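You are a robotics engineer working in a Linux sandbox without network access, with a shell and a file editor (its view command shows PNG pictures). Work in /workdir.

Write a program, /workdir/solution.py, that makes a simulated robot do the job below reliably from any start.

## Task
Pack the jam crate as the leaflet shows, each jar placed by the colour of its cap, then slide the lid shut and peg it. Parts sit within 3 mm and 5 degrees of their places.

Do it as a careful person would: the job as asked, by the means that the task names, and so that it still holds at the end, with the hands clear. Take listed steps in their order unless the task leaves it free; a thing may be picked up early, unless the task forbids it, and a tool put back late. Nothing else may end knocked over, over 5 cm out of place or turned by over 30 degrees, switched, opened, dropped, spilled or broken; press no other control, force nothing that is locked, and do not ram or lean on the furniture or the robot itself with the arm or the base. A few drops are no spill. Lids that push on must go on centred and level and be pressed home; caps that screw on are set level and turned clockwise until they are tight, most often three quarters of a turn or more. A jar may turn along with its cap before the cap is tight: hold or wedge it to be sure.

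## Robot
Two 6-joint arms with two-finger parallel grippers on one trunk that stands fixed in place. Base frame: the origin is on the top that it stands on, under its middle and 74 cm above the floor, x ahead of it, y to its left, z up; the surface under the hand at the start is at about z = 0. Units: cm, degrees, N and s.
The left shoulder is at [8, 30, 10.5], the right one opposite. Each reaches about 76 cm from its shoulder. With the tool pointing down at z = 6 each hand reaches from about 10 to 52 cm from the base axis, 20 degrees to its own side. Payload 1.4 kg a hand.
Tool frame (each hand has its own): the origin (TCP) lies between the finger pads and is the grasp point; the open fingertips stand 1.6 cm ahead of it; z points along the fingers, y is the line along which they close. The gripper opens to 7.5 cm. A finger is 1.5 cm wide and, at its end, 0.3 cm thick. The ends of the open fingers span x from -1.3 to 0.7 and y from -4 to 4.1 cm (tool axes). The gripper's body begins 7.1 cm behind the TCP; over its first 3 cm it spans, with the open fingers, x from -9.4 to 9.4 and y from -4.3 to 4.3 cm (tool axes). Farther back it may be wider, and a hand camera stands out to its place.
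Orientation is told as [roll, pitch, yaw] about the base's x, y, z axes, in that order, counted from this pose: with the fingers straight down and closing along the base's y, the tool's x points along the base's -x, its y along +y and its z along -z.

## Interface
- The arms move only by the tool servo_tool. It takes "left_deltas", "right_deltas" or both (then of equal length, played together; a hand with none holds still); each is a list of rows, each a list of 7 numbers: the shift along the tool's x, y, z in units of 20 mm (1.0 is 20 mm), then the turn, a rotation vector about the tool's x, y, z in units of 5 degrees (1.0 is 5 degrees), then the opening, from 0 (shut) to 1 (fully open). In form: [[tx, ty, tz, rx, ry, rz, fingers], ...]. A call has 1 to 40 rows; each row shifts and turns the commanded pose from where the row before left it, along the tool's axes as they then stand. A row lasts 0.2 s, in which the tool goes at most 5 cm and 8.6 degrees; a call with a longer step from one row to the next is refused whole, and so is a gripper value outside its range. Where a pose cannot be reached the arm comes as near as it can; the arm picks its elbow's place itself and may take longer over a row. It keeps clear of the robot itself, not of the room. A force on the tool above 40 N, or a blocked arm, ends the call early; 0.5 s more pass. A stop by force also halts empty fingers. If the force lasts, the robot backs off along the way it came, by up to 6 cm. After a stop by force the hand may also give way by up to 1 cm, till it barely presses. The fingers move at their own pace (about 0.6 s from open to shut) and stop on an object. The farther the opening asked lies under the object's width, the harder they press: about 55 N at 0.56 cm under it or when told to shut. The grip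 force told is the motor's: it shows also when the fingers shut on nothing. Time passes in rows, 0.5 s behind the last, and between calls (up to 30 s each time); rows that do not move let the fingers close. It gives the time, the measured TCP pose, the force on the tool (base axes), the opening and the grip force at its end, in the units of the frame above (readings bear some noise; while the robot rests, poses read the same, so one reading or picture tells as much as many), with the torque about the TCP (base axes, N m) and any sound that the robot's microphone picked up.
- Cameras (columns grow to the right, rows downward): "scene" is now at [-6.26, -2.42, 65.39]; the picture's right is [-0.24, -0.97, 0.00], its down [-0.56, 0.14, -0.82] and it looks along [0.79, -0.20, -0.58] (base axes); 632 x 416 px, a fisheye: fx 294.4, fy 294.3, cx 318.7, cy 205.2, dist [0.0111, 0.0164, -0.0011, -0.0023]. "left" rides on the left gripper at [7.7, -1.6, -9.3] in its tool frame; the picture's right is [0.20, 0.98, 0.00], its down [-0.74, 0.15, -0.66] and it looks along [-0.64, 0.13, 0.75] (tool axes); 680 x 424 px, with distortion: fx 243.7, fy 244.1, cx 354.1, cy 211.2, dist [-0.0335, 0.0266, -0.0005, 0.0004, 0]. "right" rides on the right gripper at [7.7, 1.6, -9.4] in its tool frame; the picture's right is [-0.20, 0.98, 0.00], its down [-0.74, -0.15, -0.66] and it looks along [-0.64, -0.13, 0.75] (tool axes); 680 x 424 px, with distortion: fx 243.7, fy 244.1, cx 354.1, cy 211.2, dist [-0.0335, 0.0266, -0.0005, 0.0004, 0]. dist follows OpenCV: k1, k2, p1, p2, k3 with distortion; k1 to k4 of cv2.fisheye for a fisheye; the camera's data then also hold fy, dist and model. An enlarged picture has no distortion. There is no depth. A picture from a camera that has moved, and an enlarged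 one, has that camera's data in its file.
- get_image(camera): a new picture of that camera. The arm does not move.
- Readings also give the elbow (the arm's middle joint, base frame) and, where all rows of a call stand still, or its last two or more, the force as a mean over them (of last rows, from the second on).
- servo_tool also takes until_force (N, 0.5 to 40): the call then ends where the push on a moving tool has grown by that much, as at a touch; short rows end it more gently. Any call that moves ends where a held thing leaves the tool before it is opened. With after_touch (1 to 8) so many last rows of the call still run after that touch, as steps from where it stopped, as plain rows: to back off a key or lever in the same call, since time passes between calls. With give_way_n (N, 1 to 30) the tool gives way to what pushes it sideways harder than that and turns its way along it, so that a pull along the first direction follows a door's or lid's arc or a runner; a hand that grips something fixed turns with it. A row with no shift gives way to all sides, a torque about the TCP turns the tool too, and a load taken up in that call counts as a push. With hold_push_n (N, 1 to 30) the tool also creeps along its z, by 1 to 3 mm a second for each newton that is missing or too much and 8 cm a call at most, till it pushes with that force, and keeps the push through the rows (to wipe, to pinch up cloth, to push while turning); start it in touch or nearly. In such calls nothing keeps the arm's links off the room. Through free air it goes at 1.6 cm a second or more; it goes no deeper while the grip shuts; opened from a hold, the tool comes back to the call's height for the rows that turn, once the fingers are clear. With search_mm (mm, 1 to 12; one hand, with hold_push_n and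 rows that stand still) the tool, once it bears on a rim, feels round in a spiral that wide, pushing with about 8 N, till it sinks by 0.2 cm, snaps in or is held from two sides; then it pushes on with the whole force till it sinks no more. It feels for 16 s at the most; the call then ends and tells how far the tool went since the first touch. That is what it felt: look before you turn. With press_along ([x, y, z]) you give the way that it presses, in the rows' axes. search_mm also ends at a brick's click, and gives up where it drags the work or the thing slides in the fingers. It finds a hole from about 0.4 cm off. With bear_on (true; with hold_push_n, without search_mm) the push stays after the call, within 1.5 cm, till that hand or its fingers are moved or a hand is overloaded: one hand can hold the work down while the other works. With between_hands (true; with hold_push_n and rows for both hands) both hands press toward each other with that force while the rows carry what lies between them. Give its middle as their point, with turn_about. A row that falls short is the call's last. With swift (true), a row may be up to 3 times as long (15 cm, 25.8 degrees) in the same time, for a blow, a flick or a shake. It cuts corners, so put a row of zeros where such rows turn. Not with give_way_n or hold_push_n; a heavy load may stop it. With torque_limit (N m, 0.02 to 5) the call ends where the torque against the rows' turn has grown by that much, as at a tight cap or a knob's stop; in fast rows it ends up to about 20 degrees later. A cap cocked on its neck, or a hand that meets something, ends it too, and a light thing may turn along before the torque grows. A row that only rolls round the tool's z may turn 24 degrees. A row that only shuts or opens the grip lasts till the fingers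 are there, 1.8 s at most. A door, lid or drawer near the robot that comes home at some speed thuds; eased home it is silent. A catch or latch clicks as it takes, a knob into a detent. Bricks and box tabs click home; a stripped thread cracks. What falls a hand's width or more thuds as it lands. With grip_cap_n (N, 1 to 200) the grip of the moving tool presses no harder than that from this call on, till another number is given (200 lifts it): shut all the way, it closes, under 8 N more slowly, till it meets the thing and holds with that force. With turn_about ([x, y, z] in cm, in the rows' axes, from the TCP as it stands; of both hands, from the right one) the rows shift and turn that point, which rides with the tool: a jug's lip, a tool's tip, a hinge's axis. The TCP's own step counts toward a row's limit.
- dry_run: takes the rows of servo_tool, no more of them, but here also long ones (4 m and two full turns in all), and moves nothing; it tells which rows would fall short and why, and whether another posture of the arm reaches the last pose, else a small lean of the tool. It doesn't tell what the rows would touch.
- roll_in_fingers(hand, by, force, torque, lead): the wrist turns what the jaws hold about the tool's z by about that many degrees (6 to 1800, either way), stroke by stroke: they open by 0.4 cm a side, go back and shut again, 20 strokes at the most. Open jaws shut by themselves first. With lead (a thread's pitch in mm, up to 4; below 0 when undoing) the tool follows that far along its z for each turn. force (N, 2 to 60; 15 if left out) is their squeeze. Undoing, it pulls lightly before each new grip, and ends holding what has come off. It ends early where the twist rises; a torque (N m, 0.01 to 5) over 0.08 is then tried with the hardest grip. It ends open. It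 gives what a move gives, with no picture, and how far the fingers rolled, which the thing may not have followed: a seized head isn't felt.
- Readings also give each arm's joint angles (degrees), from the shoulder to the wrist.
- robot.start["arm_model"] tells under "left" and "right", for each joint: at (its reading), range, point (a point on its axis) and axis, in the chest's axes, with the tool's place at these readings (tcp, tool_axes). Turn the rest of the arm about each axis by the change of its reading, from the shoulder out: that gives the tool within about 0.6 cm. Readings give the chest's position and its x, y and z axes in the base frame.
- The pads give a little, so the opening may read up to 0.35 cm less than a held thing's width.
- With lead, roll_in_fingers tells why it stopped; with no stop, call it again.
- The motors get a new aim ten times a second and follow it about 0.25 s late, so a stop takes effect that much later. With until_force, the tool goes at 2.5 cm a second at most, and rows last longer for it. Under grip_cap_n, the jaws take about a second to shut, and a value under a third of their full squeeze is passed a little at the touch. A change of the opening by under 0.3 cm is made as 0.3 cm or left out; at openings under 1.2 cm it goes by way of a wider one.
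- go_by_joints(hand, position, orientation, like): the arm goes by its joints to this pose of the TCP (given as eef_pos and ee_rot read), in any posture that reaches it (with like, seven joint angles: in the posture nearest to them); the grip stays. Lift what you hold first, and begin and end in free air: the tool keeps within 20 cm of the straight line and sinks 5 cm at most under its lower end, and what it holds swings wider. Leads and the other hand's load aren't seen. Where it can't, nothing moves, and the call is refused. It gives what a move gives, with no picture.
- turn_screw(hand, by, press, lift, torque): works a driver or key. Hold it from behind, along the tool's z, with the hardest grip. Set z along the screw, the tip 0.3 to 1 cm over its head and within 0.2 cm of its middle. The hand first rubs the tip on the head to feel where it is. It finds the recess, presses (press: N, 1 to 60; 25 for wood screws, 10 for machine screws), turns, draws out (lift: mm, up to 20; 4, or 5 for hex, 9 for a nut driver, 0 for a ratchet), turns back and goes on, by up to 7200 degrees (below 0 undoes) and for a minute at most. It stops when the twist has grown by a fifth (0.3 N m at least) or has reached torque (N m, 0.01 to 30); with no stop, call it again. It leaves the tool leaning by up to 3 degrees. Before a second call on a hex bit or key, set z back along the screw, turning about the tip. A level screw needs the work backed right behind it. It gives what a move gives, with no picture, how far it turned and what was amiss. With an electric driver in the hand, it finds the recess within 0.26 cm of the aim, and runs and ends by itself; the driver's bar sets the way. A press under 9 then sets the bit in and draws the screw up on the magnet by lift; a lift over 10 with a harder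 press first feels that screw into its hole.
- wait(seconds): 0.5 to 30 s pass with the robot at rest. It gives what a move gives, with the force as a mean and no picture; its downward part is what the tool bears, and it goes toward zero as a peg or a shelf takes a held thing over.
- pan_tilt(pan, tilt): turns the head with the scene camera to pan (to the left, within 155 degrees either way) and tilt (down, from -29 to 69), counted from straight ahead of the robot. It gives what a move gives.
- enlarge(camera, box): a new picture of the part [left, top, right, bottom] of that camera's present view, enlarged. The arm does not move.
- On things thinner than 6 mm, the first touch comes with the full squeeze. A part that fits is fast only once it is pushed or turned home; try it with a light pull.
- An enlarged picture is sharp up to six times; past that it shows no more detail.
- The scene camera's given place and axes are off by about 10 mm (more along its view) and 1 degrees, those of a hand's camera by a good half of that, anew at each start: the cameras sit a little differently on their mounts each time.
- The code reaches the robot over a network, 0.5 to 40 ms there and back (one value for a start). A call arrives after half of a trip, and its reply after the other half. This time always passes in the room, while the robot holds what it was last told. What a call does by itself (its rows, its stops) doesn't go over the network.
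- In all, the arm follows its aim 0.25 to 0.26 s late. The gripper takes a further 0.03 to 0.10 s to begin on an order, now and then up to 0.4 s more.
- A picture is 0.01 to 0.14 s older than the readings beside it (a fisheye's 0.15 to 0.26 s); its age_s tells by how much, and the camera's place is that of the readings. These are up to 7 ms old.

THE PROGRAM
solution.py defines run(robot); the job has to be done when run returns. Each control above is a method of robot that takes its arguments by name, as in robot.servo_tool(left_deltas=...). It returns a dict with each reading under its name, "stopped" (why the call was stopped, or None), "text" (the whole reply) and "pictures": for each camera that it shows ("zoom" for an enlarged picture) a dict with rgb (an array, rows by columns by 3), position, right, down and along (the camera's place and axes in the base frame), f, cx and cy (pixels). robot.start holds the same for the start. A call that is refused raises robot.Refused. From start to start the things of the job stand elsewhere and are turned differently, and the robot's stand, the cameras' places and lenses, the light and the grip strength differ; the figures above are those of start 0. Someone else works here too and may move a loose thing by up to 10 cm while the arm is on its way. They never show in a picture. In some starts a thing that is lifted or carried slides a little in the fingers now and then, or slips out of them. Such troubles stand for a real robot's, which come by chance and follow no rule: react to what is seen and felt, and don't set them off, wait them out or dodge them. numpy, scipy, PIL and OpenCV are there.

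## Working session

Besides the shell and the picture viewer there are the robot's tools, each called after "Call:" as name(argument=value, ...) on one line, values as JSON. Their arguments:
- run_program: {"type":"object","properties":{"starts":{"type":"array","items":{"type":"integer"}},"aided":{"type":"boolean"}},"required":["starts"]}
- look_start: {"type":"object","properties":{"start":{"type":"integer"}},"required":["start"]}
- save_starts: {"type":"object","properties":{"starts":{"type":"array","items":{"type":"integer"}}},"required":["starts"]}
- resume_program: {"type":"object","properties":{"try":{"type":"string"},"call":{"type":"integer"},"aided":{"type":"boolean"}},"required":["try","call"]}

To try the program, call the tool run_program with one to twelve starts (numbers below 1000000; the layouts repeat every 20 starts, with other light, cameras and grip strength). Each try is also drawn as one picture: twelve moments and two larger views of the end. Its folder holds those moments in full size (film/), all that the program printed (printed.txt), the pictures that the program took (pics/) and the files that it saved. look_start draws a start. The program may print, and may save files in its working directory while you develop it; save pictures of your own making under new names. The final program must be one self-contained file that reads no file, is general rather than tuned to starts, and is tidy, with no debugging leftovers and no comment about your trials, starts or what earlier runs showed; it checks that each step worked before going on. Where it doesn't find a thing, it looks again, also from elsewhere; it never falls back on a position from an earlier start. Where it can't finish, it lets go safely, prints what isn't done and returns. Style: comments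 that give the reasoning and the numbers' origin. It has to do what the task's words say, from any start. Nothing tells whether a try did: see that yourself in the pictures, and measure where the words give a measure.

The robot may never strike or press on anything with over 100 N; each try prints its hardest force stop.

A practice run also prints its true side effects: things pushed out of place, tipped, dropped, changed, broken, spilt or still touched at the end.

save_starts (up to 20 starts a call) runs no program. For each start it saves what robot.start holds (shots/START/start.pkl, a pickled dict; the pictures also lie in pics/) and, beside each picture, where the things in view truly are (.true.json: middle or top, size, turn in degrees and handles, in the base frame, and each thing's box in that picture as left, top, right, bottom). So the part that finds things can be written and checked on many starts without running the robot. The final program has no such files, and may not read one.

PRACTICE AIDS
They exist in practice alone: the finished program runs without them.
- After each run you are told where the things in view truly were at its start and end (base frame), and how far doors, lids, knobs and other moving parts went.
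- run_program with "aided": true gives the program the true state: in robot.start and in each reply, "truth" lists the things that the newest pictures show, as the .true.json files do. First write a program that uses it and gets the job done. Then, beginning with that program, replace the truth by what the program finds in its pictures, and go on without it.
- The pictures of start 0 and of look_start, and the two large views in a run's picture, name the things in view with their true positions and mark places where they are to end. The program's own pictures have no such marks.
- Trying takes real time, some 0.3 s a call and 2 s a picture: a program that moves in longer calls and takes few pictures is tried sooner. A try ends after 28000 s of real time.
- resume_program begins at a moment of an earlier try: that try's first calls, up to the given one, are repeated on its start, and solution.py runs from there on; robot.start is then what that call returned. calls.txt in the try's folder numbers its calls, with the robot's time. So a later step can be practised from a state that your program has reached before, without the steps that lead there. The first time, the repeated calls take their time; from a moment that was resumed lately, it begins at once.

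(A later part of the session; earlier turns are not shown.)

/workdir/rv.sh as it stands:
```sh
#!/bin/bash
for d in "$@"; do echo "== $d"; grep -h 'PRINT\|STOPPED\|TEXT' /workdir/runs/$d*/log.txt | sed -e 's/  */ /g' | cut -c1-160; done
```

```bash
cd /workdir && ./rv.sh 033 034 035 036
```

```text
== 033
206 PRINT state True False [ 0.3 0.95 0.03 33.25 20.26 2.51]
225 STOPPED stopped in row 14 (left hand): the arm was blocked; the commanded pose is now the measured one
225 PRINT Trouble the left arm stopped: stopped in row 14 (left hand): the arm was blocked; the commanded pose is now the measured one
241 PRINT state False False [ 0. 0. 1. 41.96 5.03 0.01]
241 PRINT done False [ 0. 0. 1. 41.96 5.03 0.01]
== 034
208 PRINT state True False [-0.36 0.93 0.03 36. 21.31 2.94]
226 PRINT Trouble the left arm does not reach [39.2 2.5 10.1]
226 PRINT Trouble the left arm does not reach [39.2 2.5 10.1]
226 PRINT Trouble the left arm does not reach [39.2 2.5 10.1]
== 035
562 PRINT state True False [-0.98 -0.02 0.18 23. 30.94 3.01]
565 PRINT Trouble the left arm does not reach [16.5 30.8 17.8]
571 PRINT state True False [-0.98 -0.02 0.18 23.1 30.73 2.97]
574 PRINT Trouble the left arm does not reach [16.6 30.6 17.8]
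579 PRINT state True False [-0.98 -0.02 0.19 23.12 30.69 2.99]
582 PRINT Trouble the left arm does not reach [16.7 30.6 17.8]
== 036
295 PRINT state True False [ 0.04 -1. -0.03 23.69 9.2 12.48]
298 PRINT Trouble the left arm does not reach [23.9 2.6 17.8]
305 PRINT state True False [ 0.04 -1. -0.02 23.69 9.19 12.48]
308 PRINT Trouble the left arm does not reach [23.9 2.6 17.8]
315 PRINT state True False [ 0.04 -1. -0.02 23.68 9.19 12.49]
318 PRINT Trouble the left arm does not reach [23.9 2.6 17.8]
```

```bash
cd /workdir && ls && wc -l src/*.py && cat build.sh && cat src/i_steps.py
```

```text
F.pkl
F2.pkl
__pycache__
bm.pkl
bm0.py
bm1.py
bmt.pkl
build.sh
col.py
debug.py
dev.py
dimfit.py
dims.py
dims2.py
dims3.py
e1.py
e2.py
e3.py
e4.py
e5.py
e6.py
ed.py
est.py
est1.py
ev.sh
exp_base.py
exp_base2.py
f1.py
f2.py
fits.pkl
g.pkl
g2.pkl
geo1.py
geo10.py
geo11.py
geo2.py
geo3.py
geo4.py
geo5.py
geo6.py
geo7.py
geo8.py
geo9.py
hue.pkl
hue.py
hue2.py
ir.py
js2.py
jst.py
k1.py
kin.py
lg.sh
lj0.py
m.png
m0.png
m12.png
m16.png
m2.png
m4.png
m8.png
mock.py
mont.py
mv.py
old
ov_347.jpg
ov_348.jpg
ov_354.jpg
ov_355.jpg
ov_361.jpg
ov_362.jpg
ov_366.jpg
ov_371.jpg
ov_373.jpg
ov_387.jpg
ov_413.jpg
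ovs.py
pg1.py
pg2.py
pics
rall.sh
rck.py
replay.py
rp.py
rs.sh
runs
rv.sh
rx.sh
scen.py
scen.txt
sh.py
shots
sk.py
sol018.py
solution.py
src
src_019
src_022
src_024
src_025
src_026
start0
t1.py
t2.py
t3.py
tl.py
tr.py
truth.txt
viz.py
x1.py
   59 src/a_geom.py
  270 src/b_vision.py
   70 src/c_kin.py
  136 src/d_shapes.py
  157 src/e_belief.py
  205 src/f_arm.py
   92 src/g_find.py
  423 src/h_job.py
  358 src/i_steps.py
  120 src/j_run.py
 1890 total
#!/bin/bash
cd /workdir; if [ "$1" = final ]; then cat src/*.py > solution.py; else cat src/*.py debug.py > solution.py; fi

    # ------------------------------------------------------------ picking up

    def aids_for(self, part):
        """Large things near a part, which tell where the camera is before the part itself is sought."""
        if part in self.jars:
            return [jar for jar in self.jars if jar is not part and not jar.fitted]
        return [other for other in (self.lid,) if other is not part and not other.fitted]

    def approach(self, part, T):
        """The tool's poses for a part at T: a first look from 8 cm, a second just over it, and the grip.

        A divider is hard to tell from other lines when it is seen on edge, so the first look is from its side.
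        """
        arm, grip = part.arm, T @ part.grip
        aside = 4.5 * np.sign(T[:2, 1] @ (arm.chain.foot - T[:2, 3])) * T[:3, 1] * (part.kind == "divider")
        return [arm.eased(pose(aside + [0, 2 * self.slant, 8.5]) @ grip), arm.eased(pose((0, 0, 3.0)) @ grip), grip]

    def lifted(self, part, T, tool):
        """The tool's pose that has a part, now at T, high enough to be carried."""
        rise = pose((0, 0, CLEAR_Z - T[2, 3]))
        return part.arm.eased(rise @ tool, (rise @ T)[:3, 3], part.radius)

    def choose_grip(self, part):
        """Turn a symmetrical part's frame so that its grip lies best in reach."""
        def merit(spin):
            T = part.pose() @ flat(0, 0, 0, spin)
            try:
                first, second, grip = self.approach(part, T)
                lean = length(turn_of(inverse(grip) @ self.lifted(part, T, grip)))
                return min(part.arm.room(grip, second), 15) - lean / 2 - abs(spin) / 100
            except Trouble:
                return -180
        spins = (0,) if part is self.lid else (0, 180) if part.kind == "divider" else range(-160, 181, 20)
        part.respin(max(spins, key=merit))

    def reach_for(self, part, inside=False):
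        """Bring the open fingers round a part, with a look at it after each move."""
        arm = part.arm
        arm.opening = part.opening / FULL_GAP
        arm.swing(self.approach(part, part.pose())[0])
        picture = self.see(arm, part, aids=[self.crate] if inside else self.aids_for(part))
        if not (part.fallen or self.cap_fits(part, arm.camera, picture)):
            part.rest = None
            raise Lost(f"the jar under the hand is not the {part.name}")
        arm.go(self.approach(part, part.pose())[1])
        self.see(arm, part, aids=[self.crate] * inside)
        if inside and part in self.jars:
            # The fingers pass the rim over the cell's middle, even if the jar stands against a wall.
            arm.go(*[pose((0, 0, rise)) @ self.crate.pose() @ part.place @ part.grip for rise in (3.0, 1.5)], pace=0.5)
        arm.go(part.pose() @ part.grip, pace=0.8)
        # In free air the arm lands within 5 mm.
        if arm.distance_to(part.pose() @ part.grip) > 0.8:
            raise Lost(f"something keeps the fingers from the {part.name}")
        arm.settle(part.pose() @ part.grip, 0.15)
        self.see(arm, part)

    def grasp(self, part):
        inside = self.entered(part)
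        if part in self.jars:
            part.plan_grip(inside)
        arm = part.arm
        self.change_to(arm)
        if inside:
            part.respin(-self.offset(part)[5] * part.round)
        else:
            self.choose_grip(part)
        self.reach_for(part, inside)
        arm.set_gap(0)
        if not part.gripped:
            raise Lost(f"the fingers missed the {part.name}")
        # The shut fingers centre a part and lay it flat against their pads.
        arm.held, part.source = part, part.pose()
        part.hang_on(arm)
        part.loosen([0.04, 0.3, 0.04, 2.0, 0.4, 0.01 if part.round else 2.0])
        part.assume(arm, lambda T: (carry(T, part.pivot)[1], T[1, 2], 0 if part.round else T[1, 0]), (0.04, 0.01, 0.006))

    def check_grip(self, part):
        if not part.gripped:
            raise Lost(f"the {part.name} has slipped out of the fingers")

    def lift(self, part):
        arm = part.arm
        free = pose((0, 0, 2.6)) @ arm.pose()
        arm.go(free, pace=0.6, learn=False, load=part.weight)
        self.check_grip(part)
        # The soft arm stays well behind if more than the part hangs on it.
        if arm.distance_to(free) > 0.8:
            self.put_back(part)
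            raise Lost(f"the {part.name} does not come free")
        arm.go(self.lifted(part, part.pose(), arm.pose()))
        self.see(arm, part)
        if part in self.jars and (inverse(part.seen_from(arm)) - part.grip)[2, 3] > 0.35:
            self.put_back(part)
            raise Lost(f"the {part.name} has slid in the fingers and has to be gripped anew")

    def put_back(self, part):
        """Set a held part down where it was taken from."""
        arm = part.arm
        tool = part.source @ inverse(part.seen_from(arm))
        if length((tool - arm.pose())[:2, 3]) > 3:
            arm.swing(self.lifted(part, part.source, tool), pace=2.2)
        arm.go(pose((0, 0, 2.6)) @ tool, tool, pace=0.6, learn=False)
        arm.follow([arm.angles] * 3, load=0.0)
        arm.set_gap(part.opening)
        arm.held, part.parent, part.rest = None, None, None
        self.withdraw(arm, arm.pose())

    def stand_up(self, jar):
        """Take a fallen jar by its cap to the free table beyond the crate, and set it on its foot there.

        It rights itself from within 38 degrees of upright, and leaning the hand gets it that far. For a margin it is
        rolled on over the edge of its foot: a pinch of 12 N bears it but lets it turn between the pads.
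        """
        arm, T = self.left, jar.pose()
        self.change_to(arm)
        cap = flat(*carry(T, (0, 0, PINCH_Z)), np.degrees(np.arctan2(T[1, 2], T[0, 2])))
        # The hand's spin to the jar, its lean, the most that the wrist can add to that, and the heading at which it can.
        spin, lean, more, heading = max(
            [(180, 15, -60, 50), (0, -5, 55, -90)],
            key=lambda way: min(arm.room(*[pose((0, 0, z)) @ cap @ grip_pose(0, -0.8, way[1], way[0]) for z in (0, 4)]), 5))
        pinch = grip_pose(0, -0.8, lean, spin)
        leaned = grip_pose(0, -0.8, lean + more * min(np.degrees(np.arccos(T[2, 2])) / 75, 1), spin)
        spot = flat(*carry(self.crate.pose(), (2, CRATE_Y + 7, PINCH_Z - 0.1)), heading - spin)
        high = [arm.eased(pose((0, 0, CLEAR_Z + JAR_TALL - W[2, 3])) @ W @ pinch) for W in (cap, spot)]
        down = [arm.eased(spot @ flat(x, 0, z) @ leaned) for x, z in ((0, 3), (0, 0), (-2.5, 0))]
        jar.arm, jar.grip, jar.opening = arm, inverse(T) @ cap @ pinch, jar.width + 1.6
        self.reach_for(jar)
        jar.rest = None
        arm.set_gap(0, squeeze=12)
        arm.follow([arm.angles] * 4)
        arm.go(pose((0, 0, 4)) @ arm.pose(), high[0], pace=0.7, learn=False, load=jar.weight)
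        self.check_grip(jar)
        arm.swing(high[1], pace=1.5)
        arm.go(down[0], pace=1.0)
        arm.go(*down[1:], pace=0.4, learn=False, load=0.0)
        arm.set_gap(jar.opening)
        arm.follow([arm.angles] * 4)
        self.withdraw(arm, arm.pose())
        self.survey()
        if jar.fallen:
            raise Trouble(f"the {jar.name} does not stand up")

    # ------------------------------------------------------------ putting in

    def tool_for(self, part, offset):
        """The tool's pose that has the held part at its place, moved by offset (six numbers, the crate's axes)."""
        T = pose(part.place[:3, 3] + offset[:3], turn(offset[3:]) @ part.place[:3, :3])
        return self.crate.pose() @ T @ inverse(part.seen_from(part.arm))

    def offset(self, part):
        """How far a part is from its place: a shift and a turn in the crate's axes."""
        T = part.seen_from(self.crate)
        return np.r_[T[:3, 3] - part.place[:3, 3], turn_of(T[:3, :3] @ part.place[:3, :3].T)]

    def entered(self, part):
        """Whether a part is all but in its place, or the lid's nose in the grooves."""
        offset = self.offset(part)
        along = self.lid_depth() > 1.1 if part is self.lid else abs(offset[0]) < 1
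        return bool(along and length(offset[1:3]) < 1 and (part is not self.long or self.in_guides()))

    def misfit(self, part):
        """How far a part is off its place, as a share of the 3 mm and 5 degrees that are allowed."""
        offset = self.offset(part)
        return max(length(offset[:3]) / 0.3, length(offset[3:5 if part.round else 6]) / 5)

    def hover(self, part, offset):
        T = self.tool_for(part, np.array(offset, float))
        return part.arm.eased(T, (T @ part.seen_from(part.arm))[:3, 3], part.radius)

    def bring(self, part):
        """Carry a part over its place, or the lid in front of its grooves."""
        offset = self.lid_offset(-2.0, rise=2.0) if part is self.lid else (0, 0, CLEAR_Z - part.place[2, 3], 0, 0, 0)
        part.arm.swing(self.hover(part, offset), pace=2.2)
        self.look_at(part)

    def look_at(self, part):
        """Measure a held part against the crate from the hand and from the head; each hides some from one of them.

        The part may have crept in the fingers since the last look.
        """
        arm = part.arm
        self.check_grip(part)
        part.loosen(CREPT)
        near = self.match(self.crate, arm.camera, self.see(arm, part))
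        # The gripper hides the small parts from the head.
        far = self.oversee(self.crate, *[part] * (part in (self.long, self.lid)))[0]
        if near is False or far is False or not (near or far):
            raise Lost("the crate is not where it should be")

    def line_up(self, part, goal, tolerance):
        """Hold a part at an offset from its place, till it looks to be within tolerance of it."""
        arm = part.arm
        arm.go(self.hover(part, goal), pace=0.6, load=part.weight)
        self.look_at(part)
        arm.settle(self.hover(part, goal), tolerance, part.radius)

    def height(self, part):
        """How far the highest corner of a part's foot is over its place."""
        corners = part.shape.corners
        foot = corners[corners[:, 2] < corners[:, 2].min() + 0.01]
        return float((carry(part.seen_from(self.crate), foot) - carry(part.place, foot))[:, 2].max())

    def sink(self, part, edge, aside, sway):
        """Lower a part past an edge that lies this far over its place. Tells whether it got past.

        The arm is a spring of under 1 N per mm, so aiming 6 mm beyond the edge presses with about 5 N.
        If the part catches, it is rubbed about on the edge with half of that.
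        """
        arm = part.arm
        goal = np.array(aside, float) + [0, 0, edge - 0.6, 0, 0, 0]
        for size in (0, 0.7, 1.0, 1.3):
            if size:
                phases = np.linspace(0, 2 * np.pi, 31)[1:]
                rubs = [goal + [0, 0, 0.25, 0, 0, 0] + size * np.array([sway[0] * np.sin(2 * a), sway[1] * np.sin(3 * a),
                                                                       0, 0, 0, sway[2] * np.sin(a)]) for a in phases]
                arm.follow(arm.path_to([self.tool_for(part, rub) for rub in rubs]))
            arm.go(self.tool_for(part, goal), pace=0.3, learn=False)
            if self.height(part) < edge - 0.3:
                return True
        return False

    def enter(self, part, edge, tolerance, aside=(0,) * 6, sway=(0.25, 0.25, 0)):
        """Get a part past an edge; where it stays caught, lift it off, measure again and retry."""
        for _ in range(5):
            self.line_up(part, np.array(aside, float) + [0, 0, edge + 0.45, 0, 0, 0], tolerance)
            entered = self.sink(part, edge, aside, sway)
            self.crate.loosen(NUDGED)
            if entered:
                return
        raise Trouble(f"the {part.name} does not go in")

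    def seat(self, part):
        """Set a part down on its place with a light push. A jar has room to land aside, and then is set down
        again with that allowed for."""
        arm, aside = part.arm, np.zeros(6)
        for attempt in range(3):
            if attempt:
                aside[:2] -= 0.7 * self.offset(part)[:2]
                arm.go(self.tool_for(part, aside + [0, 0, 0.6, 0, 0, 0]), pace=0.5, learn=False)
            for push in (0.15, 1.0):
                arm.go(self.tool_for(part, aside - [0, 0, push, 0, 0, 0]), pace=0.5, learn=False)
                if self.offset(part)[2] < 0.4:
                    break
            else:
                raise Trouble(f"the {part.name} does not go down")
            if part not in self.jars:
                break
            self.look_at(part)
            if length(self.offset(part)[:2]) < 0.14:
                break
        arm.follow([arm.angles] * 3, load=0.0)

    def let_go(self, part):
        """The hand springs aside as it opens, so it is led up from where it held the part."""
        arm, tool = part.arm, part.arm.pose()
        arm.set_gap(part.release)
        arm.held = None
        part.put(self.crate, part.place, PLAY[part.kind])
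        self.crate.loosen(NUDGED)
        self.withdraw(arm, tool)
        part.fitted = True
        if not self.match(part, arm.camera, self.see(arm, aids=[self.crate])):
            self.inspect([part])

    def withdraw(self, arm, tool):
        """Take an empty hand straight up from a pose, out of whatever it is in."""
        arm.go(*[pose((0, 0, rise)) @ tool for rise in (0.2, 2.5)], pace=0.8, learn=False, load=0.0)
        arm.go(arm.eased(pose((0, 0, 16 - arm.pose()[2, 3])) @ arm.pose()))

    def start_divider(self, part):
        """Square to the walls a divider has 1 mm of play; turned askew it passes the rim with 4 mm."""
        skew = 16 if part is self.long else 20
        skew = max(skew, -skew, key=lambda angle: part.arm.room(self.hover(part, (0, 0, RIM, 0, 0, angle))))
        self.enter(part, RIM - FLOOR, 0.2, (0, 0, 0, 0, 0, skew))
        edge = GUIDE_TOP - FLOOR if part is self.long else DIVIDER_TALL
        part.arm.go(self.hover(part, (0, 0, edge + 0.7, 0, 0, skew)), pace=0.5, learn=False)
        (self.find_guides if part is self.long else self.find_notch)(part, edge)

    def find_guides(self, part, edge):
        """Rubbing may turn the empty crate, and then an end of the long divider goes down beside its guides."""
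        for _ in range(3):
            self.enter(part, edge, 0.08, sway=(0, 0.2, 1.0))
            self.look_at(part)
            if self.in_guides():
                return
            part.arm.go(pose((0, 0, 1.1)) @ part.arm.pose(), pace=0.4, learn=False)
        raise Trouble("the long divider misses its guides")

    def in_guides(self):
        """Between its guides an end of the long divider is 0.6 mm off the middle at most, beside them 7 mm."""
        offset = self.offset(self.long)
        return abs(offset[1]) + INNER_X * abs(np.radians(offset[5])) < 0.35

    def find_notch(self, part, edge):
        """First a short divider's cut has to take the long one, and half way down the long one's notch takes it."""
        self.enter(part, edge, 0.15, sway=(0.25, 0, 0))
        if not self.sink(part, DIVIDER_TALL / 2, (0,) * 6, (0.25, 0, 0)):
            raise Trouble(f"the {part.name} does not find its notch")

    def start_jar(self, jar):
        """Past the rim it keeps 2.5 mm more from the walls than in its cell."""
        self.enter(jar, RIM - FLOOR, 0.2, (*-0.25 * np.sign(jar.place[:2, 3].round()), 0, 0, 0, 0))
        self.enter(jar, DIVIDER_TALL, 0.15)

    def start_peg(self, peg):
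        """At its stop the lid's hole lies 1.5 mm short of the sill's; once in it, the peg draws the lid into line."""
        self.lid.loosen([0.2, 0, 0, 0, 0, 0])
        self.see(peg.arm, aids=[self.crate, self.lid])
        self.enter(peg, HEAD_FOOT, 0.06, (self.offset(self.lid)[0], 0, 0, 0, 0, 0))
        if not self.sink(peg, HEAD_FOOT - LID_THICK, (0,) * 6, (0.42, 0.15, 0)):
            raise Trouble("the peg does not find the sill's hole")
        self.lid.put(self.crate, self.lid.place, PLAY["lid"])

    # ------------------------------------------------------------ closing

    def lid_offset(self, depth, aside=0.0, rise=0.0, dip=0.0):
        """The lid's offset when its nose is this deep in the crate and dips by an angle."""
        return np.array([2 * LID_X - depth, aside, rise + LID_X * np.sin(np.radians(dip)), 0, -dip, 0])

    def lid_depth(self):
        return 2 * LID_X - self.offset(self.lid)[0]

    def try_grooves(self, lid):
        """Get the nose into the grooves, which leave it 1 mm of play up and down. Tells whether it is in.

        It comes a little high, touches the lips and slides down them onto the sill; failing that it is rubbed about.
        """
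        arm = lid.arm
        self.line_up(lid, self.lid_offset(-0.7, 0, 0.15, 1.0), 0.08)
        way = [self.lid_offset(0.3, 0, 0.15, 1.0), self.lid_offset(0.5, 0, -0.1, 1.0), self.lid_offset(0.7, 0, 0, 1.0)]
        arm.go(*[self.tool_for(lid, goal) for goal in way], pace=0.1, learn=False)
        for size in (0.25, 0.35, 0.45):
            if self.lid_depth() > 0.45:
                break
            rubs = [self.lid_offset(0.55, 0.6 * size * np.sin(3 * a), size * np.sin(2 * a), 1.0)
                    for a in np.linspace(0, 2 * np.pi, 37)[1:]]
            arm.follow(arm.path_to([self.tool_for(lid, rub) for rub in rubs + way[-1:]]))
        if self.lid_depth() > 0.45:
            arm.go(self.tool_for(lid, self.lid_offset(1.8, 0, 0, 0.5)), pace=0.3, learn=False)
        self.crate.loosen(NUDGED)
        self.look_at(lid)
        return self.lid_depth() > 1.1

    def start_lid(self, lid):
        if not any(self.try_grooves(lid) for _ in range(6)):
            raise Trouble("the lid does not enter its grooves")

    def slide_shut(self, lid):
        """Push the lid along in stages, each aimed anew, and at last 4 mm beyond its stop: that is about 4 N."""
        for depth in (6, 12, 18.5, 2 * LID_X + 0.4):
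            if depth > self.lid_depth():
                lid.arm.go(self.tool_for(lid, self.lid_offset(depth)), pace=0.6, learn=False, load=0.0)
                self.crate.loosen(NUDGED)
                self.look_at(lid)
        if self.lid_depth() < 2 * LID_X - 0.5:
            raise Trouble("the lid sticks")
```

```bash
cd /workdir && cat src/j_run.py && cat src/f_arm.py
```

```text
    # ------------------------------------------------------------ the whole job

    def change_to(self, arm):
        """Only one arm at a time is over the table. A look at the crate tells how its readings are off."""
        if self.working is not arm:
            self.park(self.left if arm is self.right else self.right)
            self.working = arm
            if arm.held is None:
                self.view_crate(arm)

    def fit_part(self, part):
        """Take a part from wherever it is, or is held, to its place."""
        if part.fallen:
            self.stand_up(part)
        if part.waiting:
            self.grasp(part)
            if not self.entered(part):
                self.lift(part)
        self.change_to(part.arm)
        if not self.entered(part):
            self.bring(part)
            {"divider": self.start_divider, "jar": self.start_jar, "lid": self.start_lid, "peg": self.start_peg}[part.kind](part)
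        if part is self.lid:
            self.slide_shut(part)
        else:
            if part in self.jars:
                self.line_up(part, (0, 0, 0.7, 0, 0, 0), 0.1)
            self.seat(part)
        self.let_go(part)

    def inspect(self, parts):
        """Measure fitted parts afresh from the head, to about 0.5 mm; neighbours and fingers may have pushed them."""
        self.park(self.right)
        self.park(self.left)
        for part in parts:
            part.put(self.crate, part.place, PLAY[part.kind])
        crate_seen, *seen = self.oversee(self.crate, *parts)
        if not crate_seen:
            raise Lost("the crate is not where it should be")
        for part in [part for part, there in zip(parts, seen) if not there]:
            part.fitted, part.rest = False, None
            raise Lost(f"the {part.name} is not in its place")

    def pack(self):
        """Do whatever is left, in the leaflet's order. A step ends when its parts sit within 0.7 of what is allowed."""
        self.survey()
        if self.lid.source is None or self.right.held is self.lid:
            self.bring_crate()
        while self.steps:
            parts = self.steps[0]
            for part in parts:
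                if not part.fitted:
                    self.fit_part(part)
            self.inspect(parts)
            worst = max(parts, key=lambda part: self.misfit(part) * (part.resets < 3))
            if self.misfit(worst) > 0.7 and worst.resets < 3:
                worst.fitted, worst.resets = False, worst.resets + 1
            else:
                self.steps.pop(0)

    def recover(self):
        """Get both hands into free air after some trouble; a part that is still gripped is kept."""
        # The next looks are taken a little to one side, so that a misleading view is not met twice.
        self.slant = {0: 1, 1: -1, -1: 0}[self.slant]
        for arm in (self.right, self.left):
            part = arm.held
            if part is not None and part.gripped:
                if part is self.lid and self.lid_depth() > -1 and self.height(part) < 1:
                    arm.go(self.tool_for(part, self.lid_offset(-2.0)), pace=0.6, learn=False)
                if part.pose()[2, 3] < CLEAR_Z - 3:
                    arm.go(pose((0, 0, CLEAR_Z - 2 - part.pose()[2, 3])) @ arm.pose(), pace=0.6, learn=False)
                arm.go(self.lifted(part, part.pose(), arm.pose()), load=part.weight)
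                part.loosen(part.slide)
                if self.match(part, arm.camera, arm.look()):
                    continue
                self.put_back(part)
            elif part is not None:
                arm.held, part.parent, part.rest = None, None, None
            if self.crate.parent is arm:
                self.set_crate_down()
            if arm.opening == 0:
                arm.set_gap(arm.gap + 0.8)
            if arm.pose()[2, 3] < 14:
                self.withdraw(arm, arm.pose())
            # What was learnt about this arm may rest on a thing that had been moved.
            self.belief.fade(arm.parts, 0.0, arm.ERRORS)

    def give_up(self):
        """Set down what is held and take both hands clear."""
        self.recover()
        for arm in (self.right, self.left):
            if arm.held is not None:
                self.put_back(arm.held)
            self.park(arm)

    def undone(self):
        return [part.name for part in self.parts
                if not part.fitted or not part.known or self.misfit(part) > 1]


def run(robot):
    """Work on after any trouble, till five in a row have brought no progress."""
    job = Job(robot)
    troubles, best = 0, 0
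    while job.steps and troubles < 5:
        try:
            if troubles:
                job.recover()
            job.pack()
        except Exception as trouble:
            print("Trouble:", trouble)
            progress = sum(part.fitted + part.resets for part in job.parts)
            troubles, best = (1, progress) if progress > best else (troubles + 1, best)
    if job.steps:
        try:
            job.give_up()
        except Exception as trouble:
            print("Trouble:", trouble)
    undone = job.undone()
    print("Not done: " + ", ".join(undone) if undone else "The crate is packed, shut and pegged.")


# ---------------------------------------------------------------- moving an arm

FULL_GAP = 7.5


class Trouble(Exception):
    """A step did not work as planned."""


class Arm:
    """One arm. Its poses are true ones, as far as the belief knows the errors of its readings."""

    # The unexplained rest of the arm's error; it is a new one after some 8 cm of travel.
    SLACK = [0.08] * 3 + [0.15] * 3
    # Sigmas of the arm's foot, of its hand, of the joints' zeros and of their bending; they add up to some degrees.
    ERRORS = [0.6] * 3 + [0.5] * 3 + [0.25] * 3 + [0.2] * 3 + [2.4] * 6 + [0.8] * 6 + SLACK

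    def __init__(self, robot, belief, side):
        self.robot, self.belief, self.side = robot, belief, side
        self.chain = Chain(robot.start, side)
        self.parts = belief.add(self.ERRORS)
        self.base, self.tip, self.offsets, self.sag, self.slack = self.parts.reshape(5, 6)
        # Each joint comes to rest at its aim + bias - friction * direction + give * lever of the load.
        # All three are learnt on the way; the load is counted in jars and the lever in units of 10 cm.
        self.lag = np.array([[0, 0.24, 0], [0.1, 0.55, 0.16], [0, 0.52, 0.13], [0.1, 0.38, 1.2], [0, 0.42, 1.1], [0, 0.33, 0]])
        self.lag_spread = np.array([np.diag([0.25, 0.12, 0.3 * give]) ** 2 for give in self.lag[:, 2]])
        self.angles, self.opening, self.held, self.load = None, 1.0, None, 0.0
        self.read(robot.start)
        self.aim, self.aim_known = self.reading, False
        self.mount = inverse(self.reading) @ Picture(robot.start["pictures"][side]).told
        self.camera = Frame(belief, self, self.mount, [0.35, 0.4, 0.75, 0.2, 0.2, 0.3])
        self.fingers = Thing(belief, "fingers", None)
        self.fingers.put(self, np.eye(4), (0,) * 6)

    def read(self, reply):
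        side = self.side
        turned = Rotation.from_euler("xyz", reply[side + "_ee_rot"], degrees=True).as_matrix()
        self.gap = reply[side + "_finger_gap"]
        self.force = np.array(reply[side + "_force"], float)
        reading = pose(reply[side + "_eef_pos"], turned @ DOWN)
        guess = np.array(reply[side + "_joint angles"], float)[self.chain.real]
        if self.angles is not None:
            way = six_of(inverse(self.reading) @ reading)
            self.belief.fade(self.slack, np.exp(-length(way[:3]) / 8 - length(way[3:]) / 30), self.SLACK)
        angles = self.chain.solve(reading, guess)
        self.reading, self.angles = reading, guess if angles is None else angles

    def pose_at(self, angles, x):
        """The true pose at these readings: the joints are off by constants and bend under the hand's weight."""
        bent = self.chain.forward(angles + x[self.offsets] + x[self.sag] * self.chain.levers(angles, (-3, 0, -14)))[0]
        return nudge(x[self.base]) @ bent @ nudge(x[self.tip] + x[self.slack])

    def pose(self, x=None):
        return self.pose_at(self.angles, self.belief.x if x is None else x)

    def distance_to(self, T):
        return length((T - self.pose())[:3, 3])

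    def angles_for(self, T, guess=None):
        """The readings at which the tool truly has pose T, or None."""
        angles = self.chain.solve(T, self.chain.seed(T) if guess is None else guess)
        for _ in range(3):
            if angles is None:
                return None
            wanted = self.chain.forward(angles)[0] @ inverse(self.pose_at(angles, self.belief.x)) @ T
            angles = self.chain.solve(wanted, angles)
        return angles

    def room(self, *poses):
        """The least room on the way through these poses, in degrees to a joint limit; below 0 if out of reach.

        The hand and its camera also have to stay clear of the head's pole and of the arm's own foot.
        """
        angles, least = None, 90.0
        for T in poses:
            angles = self.angles_for(T, angles)
            if angles is None or self.chain.room(angles) < 0:
                return -90.0
            told = self.chain.forward(angles)[0]
            *camera, height = carry(told, (8.5, 0, -9.3))
            gap = min(length(camera) - 5, length(camera - self.chain.foot) - 8 + max(0, height - 20),
                      length(told[:2, 3] - self.chain.foot) - 13)
            least = min(least, self.chain.room(angles), 10 * gap)
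        return least

    def eased(self, T, pivot=None, radius=0.0):
        """Pose T, tipped outward about pivot as far as the wrist needs it high up, and raised
        so that nothing within radius of the pivot dips."""
        pivot = T[:3, 3] if pivot is None else pivot
        bearing = np.radians(self.chain.bearing(T[:3, 3]))
        for tilt in range(0, 36, 2):
            tipped = turn(tilt * np.array([np.sin(bearing), -np.cos(bearing), 0]))
            W = pose(pivot + [0, 0, radius * np.sin(np.radians(tilt))], tipped) @ pose(-pivot) @ T
            if self.room(W) > 2.5:
                return W
        raise Trouble(f"the {self.side} arm does not reach {T[:3, 3].round(1)}")

    def limbs(self):
        """The arm from its shoulder to its hand's camera, in the tool's frame."""
        T, _, points = self.chain.forward(self.angles)
        return limb_shape([*carry(inverse(T), points[1:5]), np.array([-4.4, 0, -13]), np.array([6, 0, -13])], 4.6)

    def look(self):
        return Picture(self.robot.get_image(camera=self.side)["pictures"][self.side])

    def play(self, aims, **options):
        """Send the aims as rows. A call that ends early leaves the true aim unknown."""
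        for first in range(0, len(aims), 40):
            rows = []
            for T in aims[first:first + 40]:
                step = six_of(inverse(self.aim) @ T)
                rows.append([*map(float, step[:3] / 2), *map(float, step[3:] / 5), self.opening])
                self.aim = T
            reply = self.robot.servo_tool(**{self.side + "_deltas": rows}, **options)
            self.read(reply)
            if reply["stopped"] or "out of reach" in reply["text"]:
                self.aim, self.aim_known = self.reading, False
                raise Trouble(f"the {self.side} arm stopped: {reply['stopped'] or 'out of reach'}")

    def pin_aim(self):
        """In free air: set the aim outright, since rows only add to it."""
        if not self.aim_known:
            turned = Rotation.from_matrix(self.reading[:3, :3] @ DOWN).as_euler("xyz", degrees=True)
            reply = self.robot.go_by_joints(hand=self.side, position=self.reading[:3, 3].tolist(),
                                            orientation=turned.tolist())
            self.aim, self.aim_known = self.reading, True
            self.read(reply)

    def follow(self, path, learn=False, load=None):
        """Pass through rows of joint angles, each joint aimed ahead by its friction and its give.

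        A new load is taken up or handed over within the first three rows.
        """
        aims, ways, last = [], np.zeros(6), self.angles
        old, self.load = self.load, self.load if load is None else load
        for row, angles in enumerate(path):
            # A joint that has under 0.12 degrees to go is better left sticking where it is.
            moves = np.abs(angles - last) > 0.12
            ways, last = np.where(moves, np.sign(angles - last), ways), np.where(moves, angles, last)
            borne = self.load + (old - self.load) * max(0, 1 - (row + 1) / min(3, len(path)))
            causes = np.c_[np.ones(6), -ways, borne * self.chain.levers(angles, (0, 0, 3.5))]
            aimed = np.clip(angles - (self.lag * causes).sum(1), *(self.chain.limits + [0.3, -0.3]).T)
            aims += between(aims[-1] if aims else self.aim, self.chain.forward(aimed)[0], 4.8, 8.3)
        travel = np.abs(path[-1] - self.angles)
        self.play(aims)
        if learn and self.aim_known:
            self.learn_lag(self.angles - aimed, causes, travel)

    def learn_lag(self, lags, causes, travel):
        """A Kalman filter for each joint; its landings scatter by 0.17 degrees."""
        for j, slope in enumerate(causes):
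            self.lag_spread[j, 0, 0] += 0.03**2 + (0.004 * min(travel.max(), 30)) ** 2
            miss = lags[j] - slope @ self.lag[j]
            if travel[j] > 0.8 and abs(miss) < 1.5:
                gain = self.lag_spread[j] @ slope / (slope @ self.lag_spread[j] @ slope + 0.17**2)
                self.lag[j] += gain * miss
                self.lag_spread[j] -= np.outer(gain, slope @ self.lag_spread[j])

    def path_to(self, poses, angles=None):
        path, angles = [], self.angles if angles is None else angles
        for T in poses:
            angles = self.angles_for(T, angles)
            if angles is None or self.chain.room(angles) < -1.0:
                raise Trouble(f"the {self.side} arm does not reach {T[:3, 3].round(1)}")
            path.append(angles)
        return path

    def go(self, *poses, pace=1.5, learn=True, load=None):
        """Move along straight lines, pace cm a row."""
        stops = [self.pose(), *poses]
        way = [T for a, b in zip(stops, stops[1:]) for T in between(a, b, pace, 3 * pace)]
        self.follow(self.path_to(way), learn, load)

    def settle(self, T, tolerance, radius=3.0):
        """Try for a pose till it is met within tolerance; the joints stick and jump by about 1 mm."""
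        for _ in range(4):
            miss = six_of(inverse(self.pose()) @ T)
            if length(np.r_[miss[:3], radius * np.radians(miss[3:]) / 2]) < tolerance:
                return
            self.go(T)

    def swing(self, T, pace=3.0):
        """Move far in free air. Going by the joints stays within their limits, which a straight line may not."""
        self.pin_aim()
        goal = self.angles_for(T)
        if goal is None or self.chain.room(goal) < -1.0:
            raise Trouble(f"the {self.side} arm does not reach {T[:3, 3].round(1)}")
        poses = [self.chain.forward(self.angles + share * (goal - self.angles))[0] for share in np.linspace(0, 1, 6)]
        count = 1 + sum(len(between(a, b, pace / 5, pace / 2.2)) for a, b in zip(poses, poses[1:])) * 3 // 10
        shares = (1 - np.cos(np.linspace(0, np.pi, count + 1)[1:])) / 2
        self.follow([self.angles + share * (goal - self.angles) for share in shares], learn=True)

    def set_gap(self, gap, squeeze=200):
        """squeeze caps the grip's force in N; 200 is no cap."""
        self.opening = float(np.clip(gap / FULL_GAP, 0, 1))
        self.play([self.aim], grip_cap_n=squeeze)


def between(A, B, stride, swing):
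    """Poses on the straight way from A to B, at most stride cm and swing degrees apart."""
    shift, spin = B[:3, 3] - A[:3, 3], turn_of(inverse(A) @ B)
    count = max(1, int(np.ceil(max(length(shift) / stride, length(spin) / swing))))
    return [pose(A[:3, 3] + shift * k / count, A[:3, :3] @ turn(spin * k / count)) for k in range(1, count + 1)]
```

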